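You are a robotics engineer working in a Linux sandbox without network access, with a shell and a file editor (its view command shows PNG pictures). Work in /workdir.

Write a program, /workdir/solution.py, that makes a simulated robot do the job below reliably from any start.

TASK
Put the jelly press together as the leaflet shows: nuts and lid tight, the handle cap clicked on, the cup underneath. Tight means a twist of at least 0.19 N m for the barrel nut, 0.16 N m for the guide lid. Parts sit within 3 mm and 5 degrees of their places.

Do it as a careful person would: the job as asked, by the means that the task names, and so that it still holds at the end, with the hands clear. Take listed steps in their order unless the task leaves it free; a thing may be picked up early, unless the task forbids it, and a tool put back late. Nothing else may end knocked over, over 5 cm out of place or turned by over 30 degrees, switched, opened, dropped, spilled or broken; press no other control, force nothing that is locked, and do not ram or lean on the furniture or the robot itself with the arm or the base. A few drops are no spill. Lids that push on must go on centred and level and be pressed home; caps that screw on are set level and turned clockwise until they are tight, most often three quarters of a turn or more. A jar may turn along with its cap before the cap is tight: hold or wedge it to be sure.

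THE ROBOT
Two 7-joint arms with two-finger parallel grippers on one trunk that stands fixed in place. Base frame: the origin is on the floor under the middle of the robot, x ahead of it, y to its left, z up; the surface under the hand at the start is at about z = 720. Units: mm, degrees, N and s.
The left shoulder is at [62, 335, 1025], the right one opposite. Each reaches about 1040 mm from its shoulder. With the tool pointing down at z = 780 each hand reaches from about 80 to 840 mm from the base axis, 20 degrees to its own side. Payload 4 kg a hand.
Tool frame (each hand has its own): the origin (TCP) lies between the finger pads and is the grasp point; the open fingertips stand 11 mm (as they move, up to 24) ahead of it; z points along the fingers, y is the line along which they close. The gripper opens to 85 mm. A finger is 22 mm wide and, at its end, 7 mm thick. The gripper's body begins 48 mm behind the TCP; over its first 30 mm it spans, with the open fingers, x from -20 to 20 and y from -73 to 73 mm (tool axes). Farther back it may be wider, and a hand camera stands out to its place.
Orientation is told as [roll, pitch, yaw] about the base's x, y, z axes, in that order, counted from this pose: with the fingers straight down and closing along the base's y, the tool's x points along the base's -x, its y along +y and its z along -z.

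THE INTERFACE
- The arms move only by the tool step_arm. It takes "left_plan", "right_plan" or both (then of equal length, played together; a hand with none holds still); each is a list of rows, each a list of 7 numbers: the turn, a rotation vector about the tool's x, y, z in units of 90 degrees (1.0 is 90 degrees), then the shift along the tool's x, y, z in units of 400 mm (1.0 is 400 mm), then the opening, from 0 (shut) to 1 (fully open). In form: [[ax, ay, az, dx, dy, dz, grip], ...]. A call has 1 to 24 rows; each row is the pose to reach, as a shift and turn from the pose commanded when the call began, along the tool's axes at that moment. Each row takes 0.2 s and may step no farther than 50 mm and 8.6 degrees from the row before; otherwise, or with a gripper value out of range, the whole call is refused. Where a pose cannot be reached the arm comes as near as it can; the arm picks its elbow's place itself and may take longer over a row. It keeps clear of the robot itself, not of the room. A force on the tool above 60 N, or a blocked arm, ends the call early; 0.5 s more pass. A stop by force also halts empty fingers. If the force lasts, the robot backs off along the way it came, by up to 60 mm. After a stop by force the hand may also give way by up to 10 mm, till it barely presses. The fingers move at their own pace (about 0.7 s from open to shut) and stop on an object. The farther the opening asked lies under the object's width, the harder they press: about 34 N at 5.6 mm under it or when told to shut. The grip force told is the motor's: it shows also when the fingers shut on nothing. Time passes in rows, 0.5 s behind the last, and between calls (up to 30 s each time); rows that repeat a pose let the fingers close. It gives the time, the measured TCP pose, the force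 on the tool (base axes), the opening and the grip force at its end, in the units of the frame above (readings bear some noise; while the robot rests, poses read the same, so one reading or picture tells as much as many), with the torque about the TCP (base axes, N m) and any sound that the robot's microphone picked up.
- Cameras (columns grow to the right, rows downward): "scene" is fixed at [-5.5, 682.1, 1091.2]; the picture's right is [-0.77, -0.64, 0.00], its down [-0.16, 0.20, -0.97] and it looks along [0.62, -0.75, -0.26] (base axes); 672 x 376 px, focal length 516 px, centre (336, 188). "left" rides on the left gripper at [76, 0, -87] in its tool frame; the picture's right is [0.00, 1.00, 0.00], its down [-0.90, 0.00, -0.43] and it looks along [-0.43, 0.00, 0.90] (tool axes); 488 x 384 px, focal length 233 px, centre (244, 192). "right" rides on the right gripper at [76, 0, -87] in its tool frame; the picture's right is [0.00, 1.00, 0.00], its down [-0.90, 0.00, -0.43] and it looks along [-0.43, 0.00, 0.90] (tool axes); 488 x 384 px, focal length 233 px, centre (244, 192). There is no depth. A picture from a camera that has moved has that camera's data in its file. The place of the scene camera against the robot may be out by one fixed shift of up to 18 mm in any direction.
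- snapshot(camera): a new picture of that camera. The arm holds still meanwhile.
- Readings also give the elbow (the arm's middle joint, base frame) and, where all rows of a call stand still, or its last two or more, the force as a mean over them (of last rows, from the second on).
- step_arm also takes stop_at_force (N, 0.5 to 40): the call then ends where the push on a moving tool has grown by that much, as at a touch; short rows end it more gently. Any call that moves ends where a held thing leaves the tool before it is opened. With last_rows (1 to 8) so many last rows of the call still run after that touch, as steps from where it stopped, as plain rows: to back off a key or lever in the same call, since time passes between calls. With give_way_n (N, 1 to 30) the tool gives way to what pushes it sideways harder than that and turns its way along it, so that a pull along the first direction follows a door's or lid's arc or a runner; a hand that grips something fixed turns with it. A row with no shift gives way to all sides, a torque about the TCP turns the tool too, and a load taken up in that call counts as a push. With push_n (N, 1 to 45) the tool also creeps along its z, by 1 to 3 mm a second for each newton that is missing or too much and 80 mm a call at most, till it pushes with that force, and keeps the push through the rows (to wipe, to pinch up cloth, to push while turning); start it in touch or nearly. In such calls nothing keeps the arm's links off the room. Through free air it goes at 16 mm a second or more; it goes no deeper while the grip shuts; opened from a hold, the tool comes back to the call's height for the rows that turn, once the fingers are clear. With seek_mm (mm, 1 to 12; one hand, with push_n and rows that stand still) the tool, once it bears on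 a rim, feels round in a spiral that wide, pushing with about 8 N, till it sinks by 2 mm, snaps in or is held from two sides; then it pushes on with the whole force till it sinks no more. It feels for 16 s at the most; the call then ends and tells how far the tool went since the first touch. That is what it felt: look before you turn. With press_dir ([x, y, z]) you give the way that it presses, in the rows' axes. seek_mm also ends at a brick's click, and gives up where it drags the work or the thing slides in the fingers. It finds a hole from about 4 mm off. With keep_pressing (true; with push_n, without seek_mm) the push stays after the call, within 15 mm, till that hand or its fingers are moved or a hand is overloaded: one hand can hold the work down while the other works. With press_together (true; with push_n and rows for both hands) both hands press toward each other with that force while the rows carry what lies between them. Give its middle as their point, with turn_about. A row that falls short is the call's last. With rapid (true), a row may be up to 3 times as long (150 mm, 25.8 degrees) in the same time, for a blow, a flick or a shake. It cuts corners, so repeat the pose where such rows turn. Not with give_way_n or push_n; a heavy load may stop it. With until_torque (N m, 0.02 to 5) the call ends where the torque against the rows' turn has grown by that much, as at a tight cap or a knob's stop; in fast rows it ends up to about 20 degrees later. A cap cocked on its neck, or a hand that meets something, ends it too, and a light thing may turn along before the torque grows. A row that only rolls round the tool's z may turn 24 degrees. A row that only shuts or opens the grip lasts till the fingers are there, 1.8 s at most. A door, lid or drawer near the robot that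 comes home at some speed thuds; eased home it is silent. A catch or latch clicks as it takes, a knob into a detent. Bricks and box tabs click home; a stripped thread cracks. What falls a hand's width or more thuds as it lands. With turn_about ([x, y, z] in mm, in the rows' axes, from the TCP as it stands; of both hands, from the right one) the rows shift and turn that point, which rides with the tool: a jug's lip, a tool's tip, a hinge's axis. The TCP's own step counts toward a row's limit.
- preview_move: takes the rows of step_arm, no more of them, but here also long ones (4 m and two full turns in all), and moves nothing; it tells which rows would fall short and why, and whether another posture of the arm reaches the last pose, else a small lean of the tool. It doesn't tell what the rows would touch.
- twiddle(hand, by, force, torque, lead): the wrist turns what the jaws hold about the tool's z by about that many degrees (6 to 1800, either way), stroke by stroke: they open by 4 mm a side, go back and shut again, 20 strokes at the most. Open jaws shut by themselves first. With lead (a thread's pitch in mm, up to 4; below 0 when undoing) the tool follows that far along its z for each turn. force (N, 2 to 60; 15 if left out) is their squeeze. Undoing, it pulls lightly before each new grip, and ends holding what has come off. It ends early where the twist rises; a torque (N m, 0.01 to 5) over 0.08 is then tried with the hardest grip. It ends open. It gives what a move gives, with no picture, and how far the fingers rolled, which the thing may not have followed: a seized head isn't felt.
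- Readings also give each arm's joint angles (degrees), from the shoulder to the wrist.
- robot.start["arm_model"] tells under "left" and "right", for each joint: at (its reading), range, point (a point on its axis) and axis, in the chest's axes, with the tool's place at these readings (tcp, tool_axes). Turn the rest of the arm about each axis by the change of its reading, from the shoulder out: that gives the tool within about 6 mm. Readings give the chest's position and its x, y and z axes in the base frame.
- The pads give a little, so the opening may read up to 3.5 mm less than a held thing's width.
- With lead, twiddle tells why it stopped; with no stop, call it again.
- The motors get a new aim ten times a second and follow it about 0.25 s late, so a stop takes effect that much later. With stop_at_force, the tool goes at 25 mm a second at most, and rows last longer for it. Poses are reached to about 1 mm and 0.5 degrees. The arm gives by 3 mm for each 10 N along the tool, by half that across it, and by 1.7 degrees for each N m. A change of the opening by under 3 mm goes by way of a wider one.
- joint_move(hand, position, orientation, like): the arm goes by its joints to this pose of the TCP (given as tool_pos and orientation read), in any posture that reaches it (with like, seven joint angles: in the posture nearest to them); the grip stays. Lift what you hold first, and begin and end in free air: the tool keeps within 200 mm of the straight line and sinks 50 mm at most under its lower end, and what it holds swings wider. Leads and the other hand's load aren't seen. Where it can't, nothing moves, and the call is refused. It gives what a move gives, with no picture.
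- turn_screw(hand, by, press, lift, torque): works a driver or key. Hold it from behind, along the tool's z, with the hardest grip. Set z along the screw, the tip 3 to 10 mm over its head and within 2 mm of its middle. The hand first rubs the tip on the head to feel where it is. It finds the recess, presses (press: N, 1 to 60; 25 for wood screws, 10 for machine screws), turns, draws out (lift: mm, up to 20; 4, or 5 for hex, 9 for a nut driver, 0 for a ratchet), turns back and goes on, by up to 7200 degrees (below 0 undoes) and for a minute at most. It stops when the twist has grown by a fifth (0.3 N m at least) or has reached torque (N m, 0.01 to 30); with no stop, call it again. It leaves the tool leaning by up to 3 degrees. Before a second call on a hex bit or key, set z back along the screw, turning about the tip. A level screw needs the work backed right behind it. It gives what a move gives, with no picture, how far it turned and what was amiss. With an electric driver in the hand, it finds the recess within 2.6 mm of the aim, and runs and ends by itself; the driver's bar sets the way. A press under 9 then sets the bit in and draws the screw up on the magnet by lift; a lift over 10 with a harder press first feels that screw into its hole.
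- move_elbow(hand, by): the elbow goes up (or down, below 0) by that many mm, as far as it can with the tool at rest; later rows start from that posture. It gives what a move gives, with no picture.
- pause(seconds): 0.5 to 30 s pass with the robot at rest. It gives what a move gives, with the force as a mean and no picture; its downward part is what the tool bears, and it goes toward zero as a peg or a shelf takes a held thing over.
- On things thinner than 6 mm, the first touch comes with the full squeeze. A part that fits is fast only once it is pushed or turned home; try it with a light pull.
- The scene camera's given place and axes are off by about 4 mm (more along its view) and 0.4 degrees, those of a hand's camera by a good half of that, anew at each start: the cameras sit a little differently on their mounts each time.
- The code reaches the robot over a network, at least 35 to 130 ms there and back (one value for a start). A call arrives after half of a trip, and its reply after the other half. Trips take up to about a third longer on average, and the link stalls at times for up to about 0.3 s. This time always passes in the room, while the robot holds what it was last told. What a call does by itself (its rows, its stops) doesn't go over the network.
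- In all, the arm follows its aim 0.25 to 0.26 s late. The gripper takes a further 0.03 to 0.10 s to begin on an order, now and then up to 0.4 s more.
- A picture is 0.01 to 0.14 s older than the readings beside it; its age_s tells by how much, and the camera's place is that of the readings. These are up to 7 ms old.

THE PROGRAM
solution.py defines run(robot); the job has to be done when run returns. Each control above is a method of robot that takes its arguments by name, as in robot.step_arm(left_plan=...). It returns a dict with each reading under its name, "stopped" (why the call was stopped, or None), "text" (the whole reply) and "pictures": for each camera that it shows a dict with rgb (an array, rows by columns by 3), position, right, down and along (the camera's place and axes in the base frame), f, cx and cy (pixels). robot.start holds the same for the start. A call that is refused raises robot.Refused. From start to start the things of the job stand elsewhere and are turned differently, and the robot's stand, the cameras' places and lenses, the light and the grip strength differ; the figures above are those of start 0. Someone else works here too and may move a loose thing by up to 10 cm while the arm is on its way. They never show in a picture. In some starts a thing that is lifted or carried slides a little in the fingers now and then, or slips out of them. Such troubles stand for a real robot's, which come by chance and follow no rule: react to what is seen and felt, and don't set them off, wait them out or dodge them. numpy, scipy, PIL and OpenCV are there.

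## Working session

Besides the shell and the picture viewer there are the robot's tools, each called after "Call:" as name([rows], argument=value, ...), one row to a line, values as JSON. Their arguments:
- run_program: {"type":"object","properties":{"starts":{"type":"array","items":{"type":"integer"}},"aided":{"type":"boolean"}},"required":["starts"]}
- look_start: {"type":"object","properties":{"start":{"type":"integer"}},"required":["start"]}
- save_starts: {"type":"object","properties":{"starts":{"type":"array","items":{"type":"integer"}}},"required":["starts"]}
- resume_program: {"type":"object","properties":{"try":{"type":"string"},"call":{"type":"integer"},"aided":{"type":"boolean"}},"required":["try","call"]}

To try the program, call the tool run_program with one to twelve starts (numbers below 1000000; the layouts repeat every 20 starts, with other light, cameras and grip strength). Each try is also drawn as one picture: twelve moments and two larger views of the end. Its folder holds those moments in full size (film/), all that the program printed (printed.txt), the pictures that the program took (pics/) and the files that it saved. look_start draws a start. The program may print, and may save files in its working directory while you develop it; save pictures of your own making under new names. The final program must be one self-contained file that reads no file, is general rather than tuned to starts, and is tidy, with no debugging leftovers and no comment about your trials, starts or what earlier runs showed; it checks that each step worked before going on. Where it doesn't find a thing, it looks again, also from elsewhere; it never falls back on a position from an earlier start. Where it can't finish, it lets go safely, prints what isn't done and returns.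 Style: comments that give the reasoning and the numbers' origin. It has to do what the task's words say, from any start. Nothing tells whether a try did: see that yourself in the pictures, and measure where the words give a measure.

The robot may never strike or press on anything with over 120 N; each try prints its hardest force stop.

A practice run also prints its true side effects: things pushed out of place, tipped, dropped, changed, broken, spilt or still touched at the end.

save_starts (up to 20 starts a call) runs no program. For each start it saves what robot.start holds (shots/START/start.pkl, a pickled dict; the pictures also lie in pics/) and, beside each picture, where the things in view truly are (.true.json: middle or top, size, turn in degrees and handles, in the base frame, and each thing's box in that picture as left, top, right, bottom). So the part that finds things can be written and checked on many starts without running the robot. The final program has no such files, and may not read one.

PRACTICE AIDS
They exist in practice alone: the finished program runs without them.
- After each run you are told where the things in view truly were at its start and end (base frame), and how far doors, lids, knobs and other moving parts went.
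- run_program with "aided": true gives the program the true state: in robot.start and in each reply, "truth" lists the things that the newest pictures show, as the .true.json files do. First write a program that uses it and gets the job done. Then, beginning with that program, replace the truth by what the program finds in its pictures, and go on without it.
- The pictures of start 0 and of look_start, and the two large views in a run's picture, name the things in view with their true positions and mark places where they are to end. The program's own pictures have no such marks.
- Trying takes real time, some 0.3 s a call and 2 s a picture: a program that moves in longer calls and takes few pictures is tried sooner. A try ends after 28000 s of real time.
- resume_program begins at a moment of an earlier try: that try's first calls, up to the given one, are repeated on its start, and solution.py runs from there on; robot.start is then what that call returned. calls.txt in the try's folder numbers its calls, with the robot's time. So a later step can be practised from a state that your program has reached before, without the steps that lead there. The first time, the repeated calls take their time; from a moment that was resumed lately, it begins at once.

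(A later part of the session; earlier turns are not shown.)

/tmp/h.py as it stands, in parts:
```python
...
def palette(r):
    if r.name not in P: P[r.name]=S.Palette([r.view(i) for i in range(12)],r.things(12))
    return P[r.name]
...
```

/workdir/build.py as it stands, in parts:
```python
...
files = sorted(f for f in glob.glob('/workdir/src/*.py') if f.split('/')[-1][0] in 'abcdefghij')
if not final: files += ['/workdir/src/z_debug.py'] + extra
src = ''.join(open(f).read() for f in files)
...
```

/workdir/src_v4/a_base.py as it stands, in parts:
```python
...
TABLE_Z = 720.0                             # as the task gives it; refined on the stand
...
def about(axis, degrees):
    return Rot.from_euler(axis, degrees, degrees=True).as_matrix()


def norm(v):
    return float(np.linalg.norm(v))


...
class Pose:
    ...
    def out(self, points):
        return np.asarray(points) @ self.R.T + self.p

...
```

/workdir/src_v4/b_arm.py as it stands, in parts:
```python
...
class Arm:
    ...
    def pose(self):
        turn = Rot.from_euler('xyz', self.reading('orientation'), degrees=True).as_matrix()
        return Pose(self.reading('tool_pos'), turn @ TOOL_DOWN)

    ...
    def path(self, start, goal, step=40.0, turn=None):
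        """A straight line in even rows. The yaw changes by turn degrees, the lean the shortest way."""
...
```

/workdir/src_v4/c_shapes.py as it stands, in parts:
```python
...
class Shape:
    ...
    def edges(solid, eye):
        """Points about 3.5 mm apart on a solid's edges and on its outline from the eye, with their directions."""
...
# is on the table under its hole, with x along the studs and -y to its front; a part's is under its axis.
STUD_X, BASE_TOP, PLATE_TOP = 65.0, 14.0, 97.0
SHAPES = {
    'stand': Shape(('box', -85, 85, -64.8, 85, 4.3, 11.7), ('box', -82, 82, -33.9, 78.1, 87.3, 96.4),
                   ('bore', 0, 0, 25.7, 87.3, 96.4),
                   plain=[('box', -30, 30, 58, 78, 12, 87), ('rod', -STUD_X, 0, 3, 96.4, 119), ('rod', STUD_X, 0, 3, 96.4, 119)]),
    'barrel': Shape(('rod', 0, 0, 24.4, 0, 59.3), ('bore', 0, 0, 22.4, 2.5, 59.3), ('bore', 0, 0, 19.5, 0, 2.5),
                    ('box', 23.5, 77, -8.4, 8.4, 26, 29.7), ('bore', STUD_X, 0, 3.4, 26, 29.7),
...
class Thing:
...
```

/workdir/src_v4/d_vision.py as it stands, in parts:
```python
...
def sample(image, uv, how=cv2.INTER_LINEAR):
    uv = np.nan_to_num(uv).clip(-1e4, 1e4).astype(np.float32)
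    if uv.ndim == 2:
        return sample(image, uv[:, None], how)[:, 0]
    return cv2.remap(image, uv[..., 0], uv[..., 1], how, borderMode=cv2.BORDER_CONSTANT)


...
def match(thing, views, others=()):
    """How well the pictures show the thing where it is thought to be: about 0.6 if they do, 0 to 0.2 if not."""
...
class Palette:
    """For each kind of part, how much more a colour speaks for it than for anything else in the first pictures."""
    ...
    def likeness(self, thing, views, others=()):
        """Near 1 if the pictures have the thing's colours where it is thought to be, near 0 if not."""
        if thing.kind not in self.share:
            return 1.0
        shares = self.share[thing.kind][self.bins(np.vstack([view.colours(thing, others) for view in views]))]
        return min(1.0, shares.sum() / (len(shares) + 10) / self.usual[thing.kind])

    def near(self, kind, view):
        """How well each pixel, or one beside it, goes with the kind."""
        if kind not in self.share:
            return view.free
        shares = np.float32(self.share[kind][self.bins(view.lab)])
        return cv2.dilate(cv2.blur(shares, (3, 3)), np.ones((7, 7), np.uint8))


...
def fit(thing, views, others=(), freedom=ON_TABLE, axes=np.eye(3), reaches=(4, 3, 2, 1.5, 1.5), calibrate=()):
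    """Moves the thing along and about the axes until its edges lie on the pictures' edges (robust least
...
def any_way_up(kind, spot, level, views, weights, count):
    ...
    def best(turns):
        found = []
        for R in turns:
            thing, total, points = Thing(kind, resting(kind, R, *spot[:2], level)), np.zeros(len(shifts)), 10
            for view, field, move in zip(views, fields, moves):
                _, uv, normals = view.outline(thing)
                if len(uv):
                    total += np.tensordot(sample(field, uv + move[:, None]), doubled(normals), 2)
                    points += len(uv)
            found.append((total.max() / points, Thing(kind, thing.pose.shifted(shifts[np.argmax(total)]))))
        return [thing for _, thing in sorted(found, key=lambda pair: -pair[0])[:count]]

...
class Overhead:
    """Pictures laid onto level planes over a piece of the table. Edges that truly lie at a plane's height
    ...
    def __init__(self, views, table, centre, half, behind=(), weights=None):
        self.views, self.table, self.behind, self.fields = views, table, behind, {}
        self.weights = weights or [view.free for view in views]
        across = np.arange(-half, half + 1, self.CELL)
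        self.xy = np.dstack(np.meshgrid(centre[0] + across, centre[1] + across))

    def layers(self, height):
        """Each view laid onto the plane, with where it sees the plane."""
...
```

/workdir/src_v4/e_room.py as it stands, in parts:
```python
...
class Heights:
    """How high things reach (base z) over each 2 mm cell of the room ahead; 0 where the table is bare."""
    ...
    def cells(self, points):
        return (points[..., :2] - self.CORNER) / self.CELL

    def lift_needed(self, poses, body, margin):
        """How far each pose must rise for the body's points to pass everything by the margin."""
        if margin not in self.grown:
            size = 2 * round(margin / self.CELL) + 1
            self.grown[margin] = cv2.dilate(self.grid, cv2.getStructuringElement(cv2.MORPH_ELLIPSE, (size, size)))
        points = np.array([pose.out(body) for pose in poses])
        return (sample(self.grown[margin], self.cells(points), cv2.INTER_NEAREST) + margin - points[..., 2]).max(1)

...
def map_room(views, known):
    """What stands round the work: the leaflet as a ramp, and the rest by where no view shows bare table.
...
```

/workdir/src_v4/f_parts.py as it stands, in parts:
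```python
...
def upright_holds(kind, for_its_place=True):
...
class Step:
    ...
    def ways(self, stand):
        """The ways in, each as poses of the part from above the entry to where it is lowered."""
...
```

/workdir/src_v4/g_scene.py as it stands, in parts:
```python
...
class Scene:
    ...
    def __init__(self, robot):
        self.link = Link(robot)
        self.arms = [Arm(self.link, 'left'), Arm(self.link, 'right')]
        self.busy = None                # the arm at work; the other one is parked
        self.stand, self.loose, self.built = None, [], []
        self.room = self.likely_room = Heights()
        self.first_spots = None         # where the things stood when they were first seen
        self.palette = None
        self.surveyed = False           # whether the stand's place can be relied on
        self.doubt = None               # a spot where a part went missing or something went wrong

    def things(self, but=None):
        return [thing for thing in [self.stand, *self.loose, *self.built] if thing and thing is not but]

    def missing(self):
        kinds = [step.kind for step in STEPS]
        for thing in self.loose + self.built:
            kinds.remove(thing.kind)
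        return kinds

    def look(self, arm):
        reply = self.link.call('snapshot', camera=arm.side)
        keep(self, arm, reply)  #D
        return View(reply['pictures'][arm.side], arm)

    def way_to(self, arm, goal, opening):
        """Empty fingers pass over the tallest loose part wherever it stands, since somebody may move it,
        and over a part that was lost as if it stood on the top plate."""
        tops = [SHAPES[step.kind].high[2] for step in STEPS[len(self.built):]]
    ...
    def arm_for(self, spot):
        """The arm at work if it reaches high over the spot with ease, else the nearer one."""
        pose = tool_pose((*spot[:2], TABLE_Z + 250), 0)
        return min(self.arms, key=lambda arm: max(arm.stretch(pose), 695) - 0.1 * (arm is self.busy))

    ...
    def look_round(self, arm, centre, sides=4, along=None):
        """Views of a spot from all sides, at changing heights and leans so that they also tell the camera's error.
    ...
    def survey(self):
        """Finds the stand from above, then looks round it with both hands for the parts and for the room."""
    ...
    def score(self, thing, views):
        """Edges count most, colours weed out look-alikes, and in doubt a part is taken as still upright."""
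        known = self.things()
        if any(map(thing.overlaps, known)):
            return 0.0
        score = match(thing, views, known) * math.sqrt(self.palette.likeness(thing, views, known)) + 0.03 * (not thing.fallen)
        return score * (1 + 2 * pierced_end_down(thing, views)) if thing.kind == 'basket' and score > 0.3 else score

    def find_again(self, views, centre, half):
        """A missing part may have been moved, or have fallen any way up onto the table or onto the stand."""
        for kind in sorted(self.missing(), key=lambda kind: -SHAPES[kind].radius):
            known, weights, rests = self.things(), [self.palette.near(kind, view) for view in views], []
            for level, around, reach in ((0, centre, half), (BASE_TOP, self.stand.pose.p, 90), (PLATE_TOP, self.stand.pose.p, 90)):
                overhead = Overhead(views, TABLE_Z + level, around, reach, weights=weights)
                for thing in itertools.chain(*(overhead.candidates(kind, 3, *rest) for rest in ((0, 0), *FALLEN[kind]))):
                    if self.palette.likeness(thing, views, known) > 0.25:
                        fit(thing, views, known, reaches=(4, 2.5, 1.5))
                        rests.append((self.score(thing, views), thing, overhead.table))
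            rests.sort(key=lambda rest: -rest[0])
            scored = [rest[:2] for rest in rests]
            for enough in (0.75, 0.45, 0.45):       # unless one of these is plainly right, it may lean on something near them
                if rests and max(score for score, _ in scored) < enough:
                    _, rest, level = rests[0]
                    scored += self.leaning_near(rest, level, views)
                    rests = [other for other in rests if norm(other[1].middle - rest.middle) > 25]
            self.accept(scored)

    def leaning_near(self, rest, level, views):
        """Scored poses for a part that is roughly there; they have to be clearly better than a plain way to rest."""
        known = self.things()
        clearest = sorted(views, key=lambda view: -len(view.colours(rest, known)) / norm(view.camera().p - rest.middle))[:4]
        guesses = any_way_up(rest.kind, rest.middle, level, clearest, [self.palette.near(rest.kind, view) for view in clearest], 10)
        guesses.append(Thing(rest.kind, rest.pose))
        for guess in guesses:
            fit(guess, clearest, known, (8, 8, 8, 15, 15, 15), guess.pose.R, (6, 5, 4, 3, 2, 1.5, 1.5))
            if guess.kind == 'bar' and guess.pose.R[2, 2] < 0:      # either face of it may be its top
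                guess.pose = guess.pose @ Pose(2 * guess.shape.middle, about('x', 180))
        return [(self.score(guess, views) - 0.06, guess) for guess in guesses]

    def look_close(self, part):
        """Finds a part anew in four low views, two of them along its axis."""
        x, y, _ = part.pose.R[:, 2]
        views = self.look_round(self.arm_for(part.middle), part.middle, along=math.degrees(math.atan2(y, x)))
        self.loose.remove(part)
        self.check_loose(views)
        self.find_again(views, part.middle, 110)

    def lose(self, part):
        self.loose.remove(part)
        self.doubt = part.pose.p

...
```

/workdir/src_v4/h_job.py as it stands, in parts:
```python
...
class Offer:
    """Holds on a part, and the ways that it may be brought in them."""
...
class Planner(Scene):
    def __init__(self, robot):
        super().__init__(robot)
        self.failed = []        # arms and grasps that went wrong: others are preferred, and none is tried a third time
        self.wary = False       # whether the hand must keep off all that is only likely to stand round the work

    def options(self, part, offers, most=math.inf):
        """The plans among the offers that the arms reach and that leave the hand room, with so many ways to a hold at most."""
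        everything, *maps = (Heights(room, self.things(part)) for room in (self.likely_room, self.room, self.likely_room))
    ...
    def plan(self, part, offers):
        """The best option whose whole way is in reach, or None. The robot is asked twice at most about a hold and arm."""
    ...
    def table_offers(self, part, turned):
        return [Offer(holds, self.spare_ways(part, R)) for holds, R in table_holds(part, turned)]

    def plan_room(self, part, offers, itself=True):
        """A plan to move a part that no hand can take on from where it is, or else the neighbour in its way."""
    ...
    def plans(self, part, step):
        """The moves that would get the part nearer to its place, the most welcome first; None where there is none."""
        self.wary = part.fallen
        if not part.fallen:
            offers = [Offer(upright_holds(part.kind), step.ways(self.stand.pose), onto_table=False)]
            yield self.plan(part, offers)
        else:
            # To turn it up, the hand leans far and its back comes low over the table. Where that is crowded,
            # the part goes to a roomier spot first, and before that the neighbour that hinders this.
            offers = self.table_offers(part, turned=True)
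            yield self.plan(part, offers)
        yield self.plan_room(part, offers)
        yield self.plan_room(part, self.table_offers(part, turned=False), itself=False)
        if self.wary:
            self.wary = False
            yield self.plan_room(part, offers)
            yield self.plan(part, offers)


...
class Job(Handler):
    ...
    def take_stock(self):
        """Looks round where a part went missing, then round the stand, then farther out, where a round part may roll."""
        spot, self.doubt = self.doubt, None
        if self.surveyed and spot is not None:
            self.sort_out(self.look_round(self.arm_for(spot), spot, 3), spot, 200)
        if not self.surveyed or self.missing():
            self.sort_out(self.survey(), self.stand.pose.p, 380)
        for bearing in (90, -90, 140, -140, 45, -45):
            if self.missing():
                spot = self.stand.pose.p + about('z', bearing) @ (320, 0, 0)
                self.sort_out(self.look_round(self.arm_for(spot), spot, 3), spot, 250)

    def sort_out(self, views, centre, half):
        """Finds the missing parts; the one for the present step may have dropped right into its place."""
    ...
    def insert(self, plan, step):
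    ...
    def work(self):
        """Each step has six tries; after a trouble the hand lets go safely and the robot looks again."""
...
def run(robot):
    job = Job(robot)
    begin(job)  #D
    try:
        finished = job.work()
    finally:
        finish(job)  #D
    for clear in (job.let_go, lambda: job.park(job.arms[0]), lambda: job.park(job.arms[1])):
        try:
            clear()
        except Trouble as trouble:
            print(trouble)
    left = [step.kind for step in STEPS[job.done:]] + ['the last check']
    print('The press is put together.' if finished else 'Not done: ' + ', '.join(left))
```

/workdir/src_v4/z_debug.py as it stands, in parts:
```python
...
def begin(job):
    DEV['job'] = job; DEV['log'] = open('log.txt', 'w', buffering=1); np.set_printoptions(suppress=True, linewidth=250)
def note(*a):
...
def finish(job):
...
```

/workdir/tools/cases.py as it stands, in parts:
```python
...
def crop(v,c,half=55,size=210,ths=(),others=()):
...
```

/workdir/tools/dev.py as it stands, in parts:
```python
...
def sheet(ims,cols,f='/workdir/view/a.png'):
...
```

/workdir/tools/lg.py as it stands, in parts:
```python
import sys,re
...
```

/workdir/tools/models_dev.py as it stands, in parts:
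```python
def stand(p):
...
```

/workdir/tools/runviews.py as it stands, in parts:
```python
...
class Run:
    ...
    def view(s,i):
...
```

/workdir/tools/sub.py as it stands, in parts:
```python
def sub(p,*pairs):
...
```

```bash
cd /workdir && export OMP_NUM_THREADS=1 OPENBLAS_NUM_THREADS=1 && cat > /tmp/maps.py <<'E'
import sys; sys.path.insert(0,'/workdir/tools')
from cases import *
ims=[]
for n in ['025_start26','025_start35','025_start9','025_start0','025_start4','025_start18']:
    r=Run(n); V=[r.view(i) for i in range(12)]; first=r.things(12); sure,likely=S.map_room(V,first)
    im=np.zeros(likely.grid.shape+(3,),np.uint8); im[...]=230; im[likely.grid>0]=(120,120,120); im[sure.grid>0]=(60,60,200)
    im[S.Heights(things=first).grid>0]=(200,60,60)
    for p in [(138,-248),(610,222)]:
        c=likely.cells(np.array(p,float)); cv2.circle(im,(int(c[0]),int(c[1])),4,(0,200,0),-1)
    ims.append(cv2.resize(im,None,fx=.7,fy=.7)[::-1])
sheet(ims,3)
E
timeout 500 python3 /tmp/maps.py; (nohup python3 tools/detect.py barrel > /tmp/detect_barrel_old.txt 2>&1 &)
```

```text
(no output)
```

View /workdir/view/a.png

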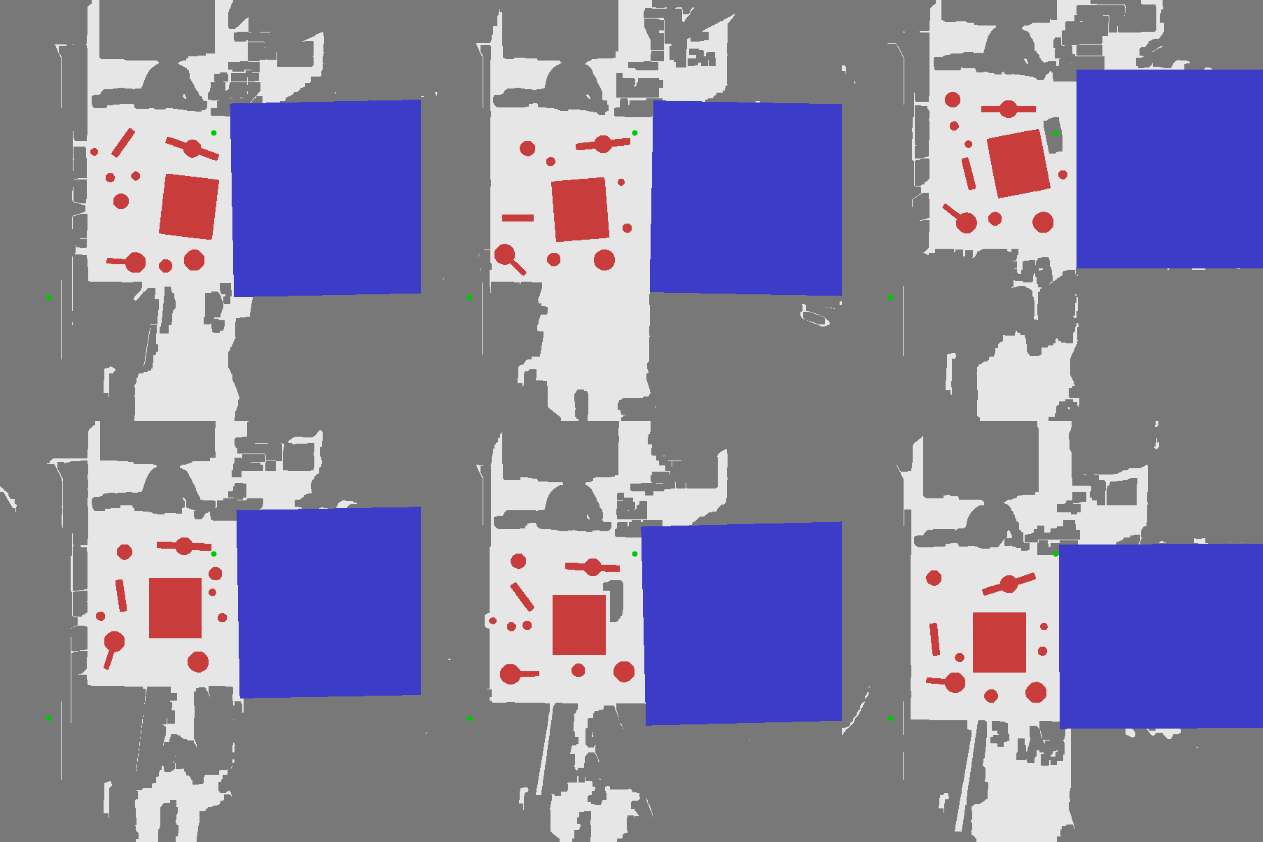

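```bash
cd /workdir && python3 tools/lg.py 025_start26 0 900 all | cut -c1-220 | grep -v " pic " | head -70; echo; python3 tools/lg.py 025_start35 0 900 all | cut -c1-220 | grep -v " pic " | head -60
```

```text
p3  37 stand [0.56, 0.29, 0.32, 0.32] [528.63309525 12.16566011 720. ] -96.64115242260178
p11  87 stand 0.63 err[-0.4 0.1 0.5] yaw0.1 [array([-1.71, -2.17, 0.14, -0.14, 0.09, -0.12]), array([-0.37, -0.92, -4.15, -0.1 , -0. , 0.24])]
p11  87 found basket 0.8 [345. 27. 720.] axis [0. 0. 1.] err[-0. 0.5 0.5] next []
p11  87 found bar 0.77 [351. 194. 720.] axis [0. 0. 1.] err[-0.3 0.8 0. ] yaw-0.4 next []
p11  87 found lid 0.74 [ 554. -142. 720.] axis [0. 0. 1.] err[-0.1 0.3 0. ] next []
p11  87 found nut 0.72 [387. 99. 720.] axis [0. 0. 1.] err[-0.2 1. 0. ] next []
p11  87 found cap 0.71 [268. 168. 720.] axis [0. 0. 1.] err[-0.8 1.1 0. ] next []
p11  87 found nut 0.7 [314. 94. 720.] axis [0. 0. 1.] err[-0.4 0.3 0. ] next []
p11  87 found cup 0.62 [ 386. -149. 720.] axis [0. 0. 1.] err[-0.5 0.2 0. ] yaw0.2 next []
p11  87 found plunger 0.6 [ 472. -158. 720.] axis [0. 0. 1.] err[-0.9 0.1 0.5] next []
p11  87 found barrel 0.46 [548. 177. 720.] axis [0. 0. 1.] err[0.3 1. 0. ] yaw-0.4 next []
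p11  87 barrel left at [548. 177. 720.] yaw 146 to 68 pitch 0
p12  112 sees barrel 0.56 [-0.5 -0.5 0. ] err[-0.2 0.5 0. ] yaw-0.1
p13  119 sees barrel 0.5 [-0.2 0.4 0. ] err[-0.3 0.9 0. ] yaw0.1
p13  121 grip 49.9 30.1 [-0.4 0. 58.1]
p13  125 DROP barrel 7 of 14 from [-75. -1. 137.]
p13  125 TROUBLE dropped
p16  141 seated barrel 0.04 like 0.19 [ 0.1 0. 72. ] -0.2 err[ -81.4 -209.8 77. ] yaw-78.1 tilt90
p20  205 stand [0.62, 0.33, 0.34, 0.34] [528.62573289 12.08739168 720. ] -96.92772211786995
p28  255 stand 0.64 err[-0.6 -0. 0.5] yaw0.1 [array([-1.27, -2.21, 0.23, -0.11, 0.01, -0.11]), array([-0.55, -0.37, -4.24, -0.02, 0.03, 0.19])]
p28  255 seated barrel 0.07 like 0.1 [ 0.2 0.2 71.9] -0.1 err[ -81.3 -210. 76.9] yaw-78.0 tilt90
p28  255 found barrel 0.56 [ 138. -248. 799.] axis [ 0.95 -0. -0.3 ] err[-443.8 -470.5 45.2] yaw22.1 tilt90 next [(0.42, [-0.3, -0.9, 0.0])]
p28  294 SHORT [ 159.4 -185.2 898.6] [ 71. -241. 893.] 56 [ 67. 46.1 -32.3 72.8 29.6 77.4 26.7] ['left hand out of reach, approached as far as the arm can: row 8 (row 8: the arm would meet the o
p28  295 SHORT [ 159.7 -185.1 898.9] [ 71. -241. 893.] 56 [ 66.9 46.1 -32.3 72.9 29.5 77.3 26.6] ['left hand out of reach, approached as far as the arm can: row 1 (row 1: the arm would meet the
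p29  297 SHORT [ 159.6 -185.1 898.8] [ 153. -304. 894.] 34 [ 66.9 46.1 -32.3 72.9 29.5 77.3 26.6] ['left hand out of reach, approached as far as the arm can: row 1 (row 1: the arm would meet the
p29  298 SHORT [ 159.6 -185.1 898.8] [ 153. -304. 894.] 34 [ 66.9 46.1 -32.3 72.9 29.5 77.3 26.6] ['left hand out of reach, approached as far as the arm can: row 1 (row 1: the arm would meet the
p30  299 SHORT [ 160.9 -185.4 899.2] [ 261. -256. 892.] 123 [ 66.9 46.1 -32.2 72.7 29.4 77.4 26.4] ['left hand out of reach, approached as far as the arm can: row 1 (row 1: the arm would meet th
p30  300 SHORT [ 160.8 -185.3 899.2] [ 261. -256. 892.] 123 [ 66.9 46.1 -32.2 72.7 29.4 77.4 26.4] ['left hand out of reach, approached as far as the arm can: row 1 (row 1: the arm would meet th
p31  302 SHORT [ 160.8 -185.3 899.2] [ 171. -159. 893.] 177 [ 66.9 46.1 -32.2 72.7 29.4 77.4 26.4] ['left hand out of reach, approached as far as the arm can: row 1 (row 1: the arm would meet th
p31  303 SHORT [ 160.8 -185.3 899.2] [ 172. -157. 892.] 169 [ 66.9 46.1 -32.2 72.7 29.4 77.4 26.4] ['left hand out of reach, approached as far as the arm can: row 1 (row 1: the arm would meet th
p32  303 found barrel 0.34 [ 160. -269. 749.] axis [-0.97 0. -0.24] err[-478.8 -490.5 -3.4] yaw-60.5 tilt90 next [(0.29, [0.3, -1.0, 0.0])]
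p32  303 preview left hand would fall short: row 3 (row 3: the arm would meet the other arm; short by 18.0 mm and 12.0 degrees; another posture of
p32  303 preview left hand would fall short: row 2 (row 2: the arm would meet the other arm; short by 15.0 mm and 21.0 degrees; another posture of
p32  303 preview left hand would fall short: row 2 (row 2: the arm would meet the other arm; short by 15.0 mm and 21.0 degrees; another posture of
p32  303 preview left hand would fall short: row 3 (row 3: the arm would meet the other arm; short by 18.0 mm and 12.0 degrees; another posture of
p32  303 preview left hand would fall short: row 3 (row 3: the arm would meet the other arm; short by 18.0 mm and 12.0 degrees; another posture of
p32  303 preview left hand would fall short: row 2 (row 2: the arm would meet the other arm; short by 15.0 mm and 21.0 degrees; another posture of
p32  303 preview left hand would fall short: row 2 (row 2: the arm would meet the other arm; short by 15.0 mm and 21.0 degrees; another posture of
p32  303 preview left hand would fall short: row 3 (row 3: the arm would meet the other arm; short by 18.0 mm and 12.0 degrees; another posture of
p32  303 preview left hand would fall short: row 3 (row 3: the arm would meet the other arm; short by 18.0 mm and 12.0 degrees; another posture of
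p32  303 preview left hand would fall short: row 2 (row 2: the arm would meet the other arm; short by 15.0 mm and 21.0 degrees; another posture of
p32  303 preview left hand would fall short: row 2 (row 2: the arm would meet the other arm; short by 15.0 mm and 21.0 degrees; another posture of
p32  303 preview left hand would fall short: row 3 (row 3: the arm would meet the other arm; short by 18.0 mm and 12.0 degrees; another posture of
p32  303 preview left hand would fall short: row 6 (row 6: the arm would meet the other arm; short by 15.0 mm and 21.0 degrees; another posture of
p32  303 preview left hand would fall short: row 6 (row 6: the arm would meet the robot's body; short by 13.0 mm and 19.0 degrees; another posture
p32  303 preview left hand would fall short: row 6 (row 6: the arm would meet the robot's body; short by 13.0 mm and 19.0 degrees; another posture
p32  303 preview left hand would fall short: row 6 (row 6: the arm would meet the other arm; short by 15.0 mm and 21.0 degrees; another posture of
p32  303 TROUBLE no arm can bring the barrel to its place
p32  303 preview left hand would fall short: row 3 (row 3: the arm would meet the other arm; short by 18.0 mm and 12.0 degrees; another posture of
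p32  303 preview left hand would fall short: row 2 (row 2: the arm would meet the other arm; short by 15.0 mm and 21.0 degrees; another posture of
p32  303 preview left hand would fall short: row 2 (row 2: the arm would meet the other arm; short by 15.0 mm and 21.0 degrees; another posture of
p32  303 preview left hand would fall short: row 3 (row 3: the arm would meet the other arm; short by 18.0 mm and 12.0 degrees; another posture of
p32  303 preview left hand would fall short: row 3 (row 3: the arm would meet the other arm; short by 18.0 mm and 12.0 degrees; another posture of
p32  303 preview left hand would fall short: row 2 (row 2: the arm would meet the other arm; short by 15.0 mm and 21.0 degrees; another posture of
p32  303 preview left hand would fall short: row 2 (row 2: the arm would meet the other arm; short by 15.0 mm and 21.0 degrees; another posture of
p32  303 preview left hand would fall short: row 3 (row 3: the arm would meet the other arm; short by 18.0 mm and 12.0 degrees; another posture of
p32  303 preview left hand would fall short: row 3 (row 3: the arm would meet the other arm; short by 18.0 mm and 12.0 degrees; another posture of
p32  303 preview left hand would fall short: row 2 (row 2: the arm would meet the other arm; short by 15.0 mm and 21.0 degrees; another posture of
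p32  303 preview left hand would fall short: row 2 (row 2: the arm would meet the other arm; short by 15.0 mm and 21.0 degrees; another posture of
p32  303 preview left hand would fall short: row 3 (row 3: the arm would meet the other arm; short by 18.0 mm and 12.0 degrees; another posture of
p32  303 preview left hand would fall short: row 6 (row 6: the arm would meet the other arm; short by 15.0 mm and 21.0 degrees; another posture of
p32  303 preview left hand would fall short: row 6 (row 6: the arm would meet the robot's body; short by 13.0 mm and 19.0 degrees; another posture
p32  303 preview left hand would fall short: row 6 (row 6: the arm would meet the robot's body; short by 13.0 mm and 19.0 degrees; another posture
p32  303 preview left hand would fall short: row 6 (row 6: the arm would meet the other arm; short by 15.0 mm and 21.0 degrees; another posture of
p32  303 TROUBLE no arm can bring the barrel to its place
p36  386 stand [0.62, 0.32, 0.33, 0.34] [528.40495053 12.01577727 720. ] -96.81102211166048
p44  436 stand 0.64 err[-0.5 -0.1 0.5] yaw0.2 [array([-1.33, -2.4 , 0.12, -0.15, 0.02, -0.18]), array([-0.19, -0.18, -4.36, 0.03, -0.03, 0.16])]
p44  436 gone barrel 0.04 err[-478.8 -490.5 -3.4] yaw-60.5 tilt90
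p44  436 seated barrel 0.07 like 0.13 [ 0.1 0.2 72. ] -0.2 err[ -81.3 -210.1 77. ] yaw-78.0 tilt90
p44  436 found barrel 0.41 [620. 250. 744.] axis [-0.32 -0.95 0. ] err[ 0.3 -0.1 -0.6] yaw0.6 tilt90 next [(0.41, [-1.0, 0.0, 0.3])]

p3  36 stand [0.54, 0.31, 0.28, 0.29] [443.80679036 2.73796303 720. ] -85.60541642141905
p11  86 stand 0.66 err[ 0.2 -0.1 0.5] yaw-0.4 [array([-1.88, 0.01, 2.99, 0.13, -0.08, -0.07]), array([ 1.69, -2.75, 8.58, 0.13, -0.2 , -0.08])]
p11  86 found basket 0.84 [304. 178. 720.] axis [0. 0. 1.] err[-0.4 0.9 0.5] next []
p11  86 found bar 0.78 [276. -22. 720.] axis [0. 0. 1.] err[0. 0.4 0. ] yaw0.4 next []
p11  86 found lid 0.77 [ 523. -141. 720.] axis [0. 0. 1.] err[0.3 0.1 0. ] next []
p11  86 found nut 0.74 [588. -50. 720.] axis [0. 0. 1.] err[0.5 0.3 0. ] next []
p11  86 found nut 0.72 [369. 140. 720.] axis [0. 0. 1.] err[0.4 0.5 0. ] next []
p11  86 found cap 0.68 [571. 81. 720.] axis [0. 0. 1.] err[0.1 0.2 0. ] next []
p11  86 found cup 0.67 [ 238. -125. 720.] axis [0. 0. 1.] err[-0.1 0.4 0. ] yaw-0.4 next []
p11  86 found plunger 0.59 [ 378. -140. 720.] axis [0. 0. 1.] err[0.2 0.3 0.5] next []
p11  86 found barrel 0.54 [520. 190. 720.] axis [0. 0. 1.] err[0.5 1. 0. ] yaw0.1 next []
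p11  86 barrel left at [520. 190. 720.] yaw -174 to 95 pitch 0
p12  109 sees barrel 0.52 [-0.4 -0.8 0. ] err[0.2 0.2 0. ] yaw0.5
p13  119 sees barrel 0.0 [1.7 1.7 0. ] err[ 91.9 -30.1 0. ] yaw-1.7
p13  119 TROUBLE the barrel is no longer where it was
p16  135 seated barrel 0.0 like 0.09 [ 0. 0. 72.] 0.7 err[ 15.2 -218.9 72. ] yaw87.3
p16  135 found barrel 0.55 [429. 221. 720.] axis [0. 0. 1.] err[-0.3 -0. 0. ] yaw0.6 next [(0.41, [0.0, -0.0, -1.0])]
p20  188 found barrel 0.56 [429. 221. 720.] axis [0. 0. 1.] err[-0.3 -0.2 0. ] yaw0.5 next [(0.35, [0.0, -0.0, -1.0])]
p20  188 barrel left at [429. 221. 720.] yaw -127 to 140 pitch 0
p21  221 sees barrel 0.63 [-0. -0.5 0. ] err[-0.3 -0.6 0. ] yaw0.7
p22  230 sees barrel 0.66 [0.3 0.2 0. ] err[ 0. -0.4 0. ] yaw0.8
p22  232 grip 49.7 29.0 [-0.6 0. 57.9]
p22  236 DROP barrel 6 of 14 from [-101. 1. 137.]
p22  236 TROUBLE dropped
p25  254 seated barrel 0.04 like 0.26 [ 0. -0. 72.] 0.1 err[ -29.8 -134.9 72. ] yaw-50.3
p25  254 found barrel 0.54 [474. 137. 720.] axis [0. 0. 1.] err[-0.2 -0.1 0. ] yaw-0.9 next [(0.38, [0.0, 0.0, -1.0])]
p29  306 found barrel 0.56 [474. 137. 720.] axis [0. 0. 1.] err[-0.2 -0.3 0. ] yaw-0.8 next [(0.33, [0.0, 0.0, -1.0])]
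p29  306 barrel left at [474. 137. 720.] yaw -81 to -130 pitch 0
p30  340 sees barrel 0.53 [0.1 0.1 0. ] err[-0.1 -0.1 0. ] yaw-0.8
p31  346 sees barrel 0.54 [ 0.2 -0.1 0. ] err[ 0.1 -0.3 0. ] yaw-0.0
p31  347 grip 49.8 28.6 [-0.4 0. 57. ]
p31  352 DROP barrel 7 of 15 from [-88. 27. 137.]
p31  352 TROUBLE dropped
p35  388 stand [0.62, 0.33, 0.32, 0.31] [444.32782975 2.01262128 720. ] -85.51723001688106
p43  438 stand 0.64 err[ 0.3 -0.1 0.5] yaw-0.5 [array([-1.87, 0.02, 3.01, 0.15, -0.11, 0.02]), array([ 1.62, -3.42, 8.43, 0.02, -0.17, -0.05])]
p43  438 seated barrel 0.07 like 0.09 [-0. 0.2 71.9] -0.1 err[ 13.5 -103.9 69.9] yaw-45.6 tilt73
p43  438 found barrel 0.65 [ 140. -257. 802.] axis [ 0.95 -0. -0.31] err[-262.2 -362.8 40.9] yaw51.4 tilt73 next [(0.64, [-0.9, 0.0, 0.3])]
p43  476 SHORT [ 158.3 -186.2 901.3] [ 74. -249. 896.] 64 [93. 42.8 19.3 72.9 -6.1 73.7 45.4] ['left hand out of reach, approached as far as the arm can: row 6 (row 6: the arm would meet the oth
p43  477 SHORT [ 158.4 -186. 901.3] [ 74. -249. 896.] 64 [92.9 42.8 19.3 72.9 -6.1 73.7 45.3] ['left hand out of reach, approached as far as the arm can: row 1 (row 1: the arm would meet the oth
p44  478 SHORT [ 158.4 -186. 901.3] [ 154. -303. 897.] 26 [92.9 42.8 19.3 72.9 -6.1 73.7 45.3] ['left hand out of reach, approached as far as the arm can: row 1 (row 1: the arm would meet the ot
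p44  479 SHORT [ 158.5 -186. 901.3] [ 154. -303. 897.] 26 [92.9 42.8 19.3 72.9 -6.1 73.7 45.3] ['left hand out of reach, approached as far as the arm can: row 1 (row 1: the arm would meet the ot
p45  485 SHORT [ 178.7 -201.3 899.3] [ 263. -264. 895.] 94 [ 52.6 67.4 -79.4 63.6 62.3 100.8 -16.2] ['left hand out of reach, approached as far as the arm can: row 4 (row 4: the arm would meet t
p47  493 found barrel 0.6 [461. 67. 748.] axis [-0.04 0.59 0.8 ] err[ 28.3 -20.8 20.3] yaw64.9 tilt73 next [(0.54, [0.0, -0.6, -0.8])]
p47  493 barrel left at [461. 67. 748.] yaw -86 to -116 pitch -18
p48  529 sees barrel 0.01 [-1. -1.4 0. ] err[ 27.5 -22.1 20.3] yaw64.3 tilt73
p48  529 TROUBLE the barrel is no longer where it was
p51  548 seated barrel 0.06 like 0.16 [-0.3 -0.1 71.9] 0.1 err[ 13.2 -103.6 69.9] yaw-45.4 tilt73
p55  612 stand [0.62, 0.33, 0.32, 0.27] [444.59117616 2.12003499 720. ] -85.53776982504414
p63  661 stand 0.64 err[0.3 0.1 0.5] yaw-0.6 [array([-2.31, 0.76, 3.03, 0.27, -0.03, 0.13]), array([ 2.15, -3.01, 8.34, 0.11, -0.23, -0.04])]
p63  661 seated barrel 0.07 like 0.09 [ 0.1 0.2 71.9] 0.1 err[ 13.5 -103.7 69.9] yaw-45.5 tilt73
p63  661 found barrel 0.6 [ 140. -329. 804.] axis [ 0.95 -0. -0.32] err[-262.1 -435.4 42.6] yaw31.7 tilt73 next [(0.59, [-0.9, 0.0, 0.3])]
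p63  706 SHORT [ 187.9 -361.3 966.8] [ 76. -309. 915.] 79 [ 4.3 -21.2 1.3 138.2 8.3 63.6 81.4] ["right hand out of reach, approached as far as the arm can: row 1 (row 1: the arm would meet the r
p63  707 SHORT [ 188. -361.3 966.9] [ 76. -309. 915.] 79 [ 4.3 -21.2 1.3 138.2 8.3 63.6 81.4] ["right hand out of reach, approached as far as the arm can: row 1 (row 1: the arm would meet the ro
p67  756 untwisted right [ 440.3 -479.4 1079.9] [-20.7 13.4 1.4 84.8 -0.4 81.9 -68. ]
p70  774 seated barrel 0.0 like 0.0 [ 0. 0. 72.] 0.0 err[ 13.3 -103.7 70. ] yaw-45.6 tilt73
p73  826 seated barrel 0.0 like 0.0 [ 0. 0. 72.] 0.0 err[ 13.3 -103.7 70. ] yaw-45.6 tilt73
p73  826 found barrel 0.5 [ 224. -102. 798.] axis [ 0.49 -0.86 -0.15] err[-192. -233.6 41. ] yaw-23.0 tilt73 next [(0.34, [-0.8, -0.0, 0.6])]
p73  869 SHORT [ 166.4 -178.6 901.2] [ 156. -174. 898.] 11 [ -23. 27.3 -112.8 145.1 44.2 52.7 77. ] ['right hand out of reach, approached as far as the arm can: row 19 (row 19: joint 4 at its en
p73  870 SHORT [ 165.2 -176.6 901.6] [ 156. -174. 898.] 9 [ -21.5 27.9 -112.3 144.8 44.4 53.3 79. ] ['right hand out of reach, approached as far as the arm can: row 1 (row 1: joint 4 at its end
```

```bash
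cd /workdir && export OMP_NUM_THREADS=1 OPENBLAS_NUM_THREADS=1 && cat > /tmp/v.py <<'E'
import sys; sys.path.insert(0,'/workdir/tools')
from cases import *
ims=[]
for n,js in [('025_start26',[14,15,16,45,46,47,48]),('025_start35',[32,33,34,49,50,51,41])]:
    r=Run(n); t=[t for j in js for t in r.V[j]['truth'] if t['name']=='press barrel'][-1]; print(t)
    for j in js: ims.append(crop(r.view(j),t['centre'],half=100,size=200))
sheet(ims,7)
E
timeout 500 python3 /tmp/v.py; python3 tools/lg.py 025_start26 436 1500 all | cut -c1-220 | grep -v " pic \|preview\|SHORT" | head -30
```

```text
{'name': 'press barrel', 'centre': [610.0, 222.0, 745.0], 'size': [154.0, 49.0, 60.0], 'yaw': -19.0, 'tilt': 90, 'foot_top_z': [720.0, 770.0]}
{'name': 'press barrel', 'centre': [431.0, 106.0, 752.0], 'size': [154.0, 49.0, 60.0], 'yaw': -40.0, 'tilt': 73, 'foot_top_z': [699.0, 805.0]}
p44  436 stand 0.64 err[-0.5 -0.1 0.5] yaw0.2 [array([-1.33, -2.4 , 0.12, -0.15, 0.02, -0.18]), array([-0.19, -0.18, -4.36, 0.03, -0.03, 0.16])]
p44  436 gone barrel 0.04 err[-478.8 -490.5 -3.4] yaw-60.5 tilt90
p44  436 seated barrel 0.07 like 0.13 [ 0.1 0.2 72. ] -0.2 err[ -81.3 -210.1 77. ] yaw-78.0 tilt90
p44  436 found barrel 0.41 [620. 250. 744.] axis [-0.32 -0.95 0. ] err[ 0.3 -0.1 -0.6] yaw0.6 tilt90 next [(0.41, [-1.0, 0.0, 0.3])]
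p51  537 seated barrel 0.0 like 0.0 [ 0. 0. 72.] 0.0 err[ -81.5 -209.9 77. ] yaw-77.8 tilt90
p54  589 seated barrel 0.0 like 0.0 [ 0. 0. 72.] 0.0 err[ -81.5 -209.9 77. ] yaw-77.8 tilt90
p57  639 seated barrel 0.0 like 0.0 [ 0. 0. 72.] 0.0 err[ -81.5 -209.9 77. ] yaw-77.8 tilt90
p60  687 seated barrel -0.02 like 0.37 [-0. -0. 72.] 0.8 err[ -81.5 -209.9 77. ] yaw-77.0 tilt90
p63  740 seated barrel -0.05 like 0.0 [-0. 0. 72.] -0.0 err[ -81.5 -209.9 77. ] yaw-77.8 tilt90
p66  794 seated barrel 0.19 like 0.0 [-0. 0. 72.] -1.8 err[ -81.5 -209.9 77. ] yaw-79.6 tilt90
p66  794 TROUBLE the barrel cannot be found
p69  844 seated barrel 0.0 like 0.0 [ 0. 0. 72.] 0.0 err[ -81.5 -209.9 77. ] yaw-77.8 tilt90
p69  884 untwisted right [ 439.8 -480.3 1080. ] [-21.5 13.2 0.4 85. -0.2 81.6 -67.9]
p73  918 stand [0.62, 0.33, 0.33, 0.34] [528.48515266 12.17184339 720. ] -96.8538475613428
p81  969 stand 0.63 err[-0.6 0. 0.5] yaw0.1 [array([-1.54, -2.19, 0.16, -0.09, 0.05, -0.11]), array([ 0.2 , 0.03, -4.03, 0.08, -0.09, 0.2 ])]
p81  969 seated barrel 0.07 like 0.13 [ 0.2 0.3 72. ] -0.1 err[ -81.3 -210. 77. ] yaw-78.0 tilt90
p81  969 found barrel 0.52 [ 138. -246. 800.] axis [ 0.95 -0. -0.31] err[-443.5 -468.5 45.5] yaw24.4 tilt90 next [(0.41, [-0.3, -0.9, 0.0])]
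p85  1020 gone nut 0.21 err[-0.2 1. 0. ]
p88  1068 seated barrel 0.0 like 0.0 [ 0. 0. 72.] 0.0 err[ -81.5 -209.8 77. ] yaw-77.9 tilt90
p91  1120 seated barrel 0.0 like 0.0 [ 0. 0. 72.] 0.0 err[ -81.5 -209.8 77. ] yaw-77.9 tilt90
p91  1120 found nut 0.6 [ 405. -529. 732.] axis [-0.98 0.2 0. ] err[ 10. -625.7 4.1] next [(0.56, [1.0, -0.2, 0.0])]
p98  1214 seated barrel 0.0 like 0.0 [ 0. 0. 72.] 0.0 err[ -81.5 -209.8 77. ] yaw-77.9 tilt90
p98  1214 found barrel 0.5 [164. 117. 802.] axis [ 0.87 -0. -0.5 ] err[-420.1 -104.8 41.9] yaw45.4 tilt90 next [(0.43, [-0.9, 0.0, 0.5])]
p98  1214 found nut 0.32 [241. 20. 741.] axis [ 0.94 -0.01 -0.33] err[-65.1 -74.3 10.1] next [(0.32, [-0.6, 0.6, 0.5])]
p98  1257 untwisted right [ 439.7 -479.8 1080.1] [-19.6 13.4 2.7 84.8 -0.5 82. -67.5]
p102  1279 gone nut 0.05 err[-65.1 -74.3 10.1]
p105  1328 seated barrel -0.01 like 0.34 [-0. -0. 72.] 0.6 err[ -81.6 -209.8 77. ] yaw-77.3 tilt90
p105  1328 found nut 0.49 [ 202. -461. 740.] axis [ 0.99 0.14 -0. ] err[-104.2 -553.5 11.7] next [(0.48, [-1.0, -0.1, 0.0])]
p109  1423 untwisted right [ 440.2 -480. 1080.1] [-20.8 13.4 1.4 84.8 -0.4 81.9 -67.9]
p112  1441 seated barrel -0.01 like 0.0 [-0. 0. 72.] -0.0 err[ -81.5 -209.8 77. ] yaw-77.9 tilt90
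```

View /workdir/view/a.png

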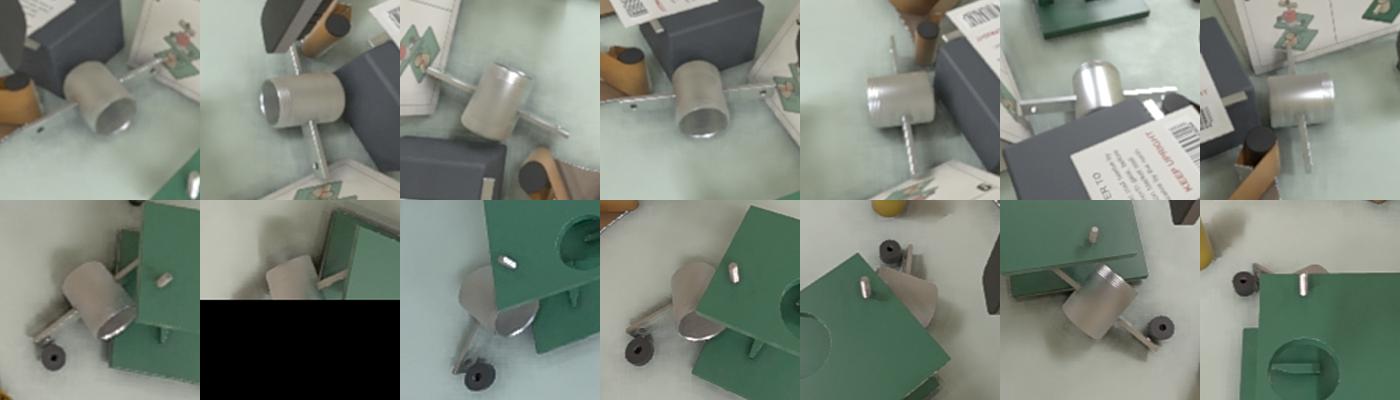

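```bash
cd /workdir && export OMP_NUM_THREADS=1 OPENBLAS_NUM_THREADS=1 && cat > /tmp/v.py <<'E'
import sys; sys.path.insert(0,'/workdir/tools')
from cases import *
r=Run('025_start26'); V=[r.view(i) for i in range(12)]; first=r.things(12); pal=S.Palette(V,first); print({k:round(v,2) for k,v in pal.usual.items()})
th=[t for t in r.things(45) if t.kind=='barrel'][0]; others=[t for t in r.things(45) if t.kind!='barrel']
for js in ([14,15,16],[45,46,47,48],range(33,45)):
    W=[r.view(j) for j in js]; t=S.Thing('barrel',th.pose); S.fit(t,W,others,reaches=(4,2.5,1.5))
    print(list(js),round(S.match(t,W,others),2),round(pal.likeness(t,W,others),2),[(round(S.match(t,[w],others),2),round(pal.likeness(t,[w],others),2)) for w in W])
E
timeout 500 python3 /tmp/v.py; cat /tmp/detect_barrel_old.txt
```

```text
{'stand': np.float64(0.85), 'plunger': np.float64(0.73), 'nut': np.float64(0.93), 'lid': np.float64(0.96), 'basket': np.float64(0.96), 'cup': np.float64(0.86), 'bar': np.float64(0.94), 'barrel': np.float64(0.82), 'cap': np.float64(0.93)}
[14, 15, 16] 0.4 0.54 [(0.44, np.float64(0.71)), (0.48, np.float64(0.52)), (0.27, np.float64(0.33))]
[45, 46, 47, 48] 0.4 0.52 [(0.48, np.float64(0.69)), (0.37, np.float64(0.5)), (0.32, np.float64(0.27)), (0.37, np.float64(0.54))]
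[33, 34, 35, 36, 37, 38, 39, 40, 41, 42, 43, 44] 0.45 0.82 [(0.42, np.float64(0.29)), (0.27, np.float64(0.57)), (0.42, np.float64(0.96)), (0.46, np.float64(0.99)), (0.42, np.float64(0.98)), (0.44, np.float64(0.86)), (0.48, np.float64(0.92)), (0.48, np.float64(0.98)), (0.47, np.float64(0.69)), (0.41, np.float64(0.84)), (0.53, np.float64(0.43)), (0.0, np.float64(0.0))]
```

```bash
cd /workdir && cat > /tmp/e.py <<'E'
import sys; sys.path.insert(0,'tools'); from sub import sub
sub('d_vision.py',
("""        self.xy = np.dstack(np.meshgrid(centre[0] + across, centre[1] + across))
""","""        self.xy = np.dstack(np.meshgrid(centre[0] + across, centre[1] + across))
        self.ruled_out = np.zeros(self.xy.shape[:2], bool)      # where no candidates are wanted
"""),
("""        found = []
        for _ in range(count):
            at = np.unravel_index(np.argmax(best), best.shape)
""","""        best[self.ruled_out], found = -np.inf, []
        for _ in range(count):
            at = np.unravel_index(np.argmax(best), best.shape)
            if best[at] == -np.inf:
                break
"""))
sub('e_room.py',
("""    def lift_needed(self, poses, body, margin):
""","""    def off_bare_table(self, points):
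        \"\"\"How far each point is from the nearest stretch of bare table that is 30 mm wide or more.\"\"\"
        bare = cv2.morphologyEx(np.uint8(self.grid == 0), cv2.MORPH_OPEN, np.ones((15, 15), np.uint8))
        gaps, cells = self.CELL * cv2.distanceTransform(1 - bare, cv2.DIST_L2, 5), self.cells(points)
        return np.where(((cells < 0) | (cells > self.COUNT - 1)).any(-1), np.inf, sample(gaps, cells))

    def lift_needed(self, poses, body, margin):
"""))
sub('g_scene.py',
("""        \"\"\"A missing part may have been moved, or have fallen any way up onto the table or onto the stand.\"\"\"
        for kind in sorted(self.missing(), key=lambda kind: -SHAPES[kind].radius):
            known, weights, rests = self.things(), [self.palette.near(kind, view) for view in views], []
            for level, around, reach in ((0, centre, half), (BASE_TOP, self.stand.pose.p, 90), (PLATE_TOP, self.stand.pose.p, 90)):
                overhead = Overhead(views, TABLE_Z + level, around, reach, weights=weights)
""","""        \"\"\"A missing part may have been moved, or have fallen any way up onto the table, the stand or the lid.\"\"\"
        levels = [(0, centre, half), (BASE_TOP, self.stand.pose.p, 90), (PLATE_TOP, self.stand.pose.p, 90)]
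        levels += [(LID_TOP, thing.pose.p, 30) for thing in self.built if thing.kind == 'lid']
        for kind in sorted(self.missing(), key=lambda kind: -SHAPES[kind].radius):
            known, weights, rests = self.things(), [self.palette.near(kind, view) for view in views], []
            for level, around, reach in levels:
                overhead = Overhead(views, TABLE_Z + level, around, reach, weights=weights)
                if not level:       # the robot's own body and the things round the work have look-alikes
                    overhead.ruled_out = self.likely_room.off_bare_table(overhead.xy) > 20
"""),
("""        return [(self.score(guess, views) - 0.06, guess) for guess in guesses]
""","""        # A fit that has drifted into the air has only caught other things' edges.
        lowest = [guess.pose.out(guess.shape.points)[:, 2].min() - TABLE_Z for guess in guesses]
        return [(self.score(guess, views) - 0.06, guess) for guess, low in zip(guesses, lowest)
                if -5 < low < 28 or PLATE_TOP - 25 < low < PLATE_TOP + 25 or abs(low + TABLE_Z - level) < 10]
"""),
("""        self.find_again(views, part.middle, 110)
""","""        self.find_again(views, part.middle, 110)
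        # Steel may show weakly, but that will do where the views before have found it as well.
        if part.kind in self.missing() and self.score(part, views) > 0.22:
            self.loose.append(part)
"""))
sub('c_shapes.py',("STUD_X, BASE_TOP, PLATE_TOP = 65.0, 14.0, 97.0","STUD_X, BASE_TOP, PLATE_TOP, LID_TOP = 65.0, 14.0, 97.0, 146.0"))
sub('h_job.py',
("""        spot, self.doubt = self.doubt, None
        if self.surveyed and spot is not None:
            self.sort_out(self.look_round(self.arm_for(spot), spot, 3), spot, 200)
        if not self.surveyed or self.missing():
            self.sort_out(self.survey(), self.stand.pose.p, 380)
        for bearing in (90, -90, 140, -140, 45, -45):
            if self.missing():
                spot = self.stand.pose.p + about('z', bearing) @ (320, 0, 0)
                self.sort_out(self.look_round(self.arm_for(spot), spot, 3), spot, 250)
""","""        spots = None
        for _ in range(9):
            spot, self.doubt = self.doubt, None
            if not self.surveyed or (spot is None and spots is None and self.missing()):
                self.sort_out(self.survey(), self.stand.pose.p, 380)
                spots = self.search_spots()
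                continue
            if spot is None and self.missing():
                spot = next(spots, None)
            if spot is None:
                return
            self.sort_out(self.look_round(self.arm_for(spot), spot, 3), spot, 220)

    def search_spots(self):
        \"\"\"Spots on the bare table, 170 mm apart, from the stand outward.\"\"\"
        grid = self.stand.pose.p + np.array(list(itertools.product(range(-240, 241, 20), range(-440, 441, 20), [0])))
        taken = [self.stand.pose.p]
        for spot in sorted(grid[self.likely_room.off_bare_table(grid) == 0], key=lambda spot: norm(spot - taken[0])):
            if all(norm(spot - other) > 170 for other in taken):
                taken.append(spot)
                yield spot
"""),
("""        self.wary = part.fallen
        if not part.fallen:
            offers = [Offer(upright_holds(part.kind), step.ways(self.stand.pose), onto_table=False)]
            yield self.plan(part, offers)
        else:
            # To turn it up, the hand leans far and its back comes low over the table. Where that is crowded,
            # the part goes to a roomier spot first, and before that the neighbour that hinders this.
            offers = self.table_offers(part, turned=True)
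            yield self.plan(part, offers)
        yield self.plan_room(part, offers)
""","""        # To turn a part up, the hand leans far and its back comes low over the table. Where that is crowded,
        # the part goes to a roomier spot first, and before that the neighbour that hinders this.
        self.wary = part.fallen
        offers = self.table_offers(part, turned=True) if part.fallen else \\
            [Offer(upright_holds(part.kind), step.ways(self.stand.pose), onto_table=False)]
        yield self.plan(part, offers)
        yield self.plan_room(part, offers)
"""),
("""            self.wary = False
            yield self.plan_room(part, offers)
""","""            self.wary = False
            note('not wary')  #D
            yield self.plan_room(part, offers)
"""),
("""    begin(job)  #D
    try:
        finished = job.work()
    finally:
        finish(job)  #D
""","""    finished = job.work()
"""))
s=open('src/z_debug.py').read()
s+='''_work0 = Job.work
def work0(job):
    begin(job)
    try: return _work0(job)
    finally: finish(job)
Job.work = work0
'''
open('src/z_debug.py','w').write(s)
E
python3 /tmp/e.py && python3 build.py; cat tools/sub.py; cat /tmp/detect_barrel_old.txt; ps aux | grep detect | head
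```

```text
1849 lines
def sub(p,*pairs):
    p='/workdir/src/'+p; s=open(p).read()
    for a,b in pairs:
        assert s.count(a)==1,(p,a,s.count(a)); s=s.replace(a,b)
    open(p,'w').write(s)
agent     8763  0.0  0.0   4320  2648 ?        S    06:09   0:00 grep detect
```

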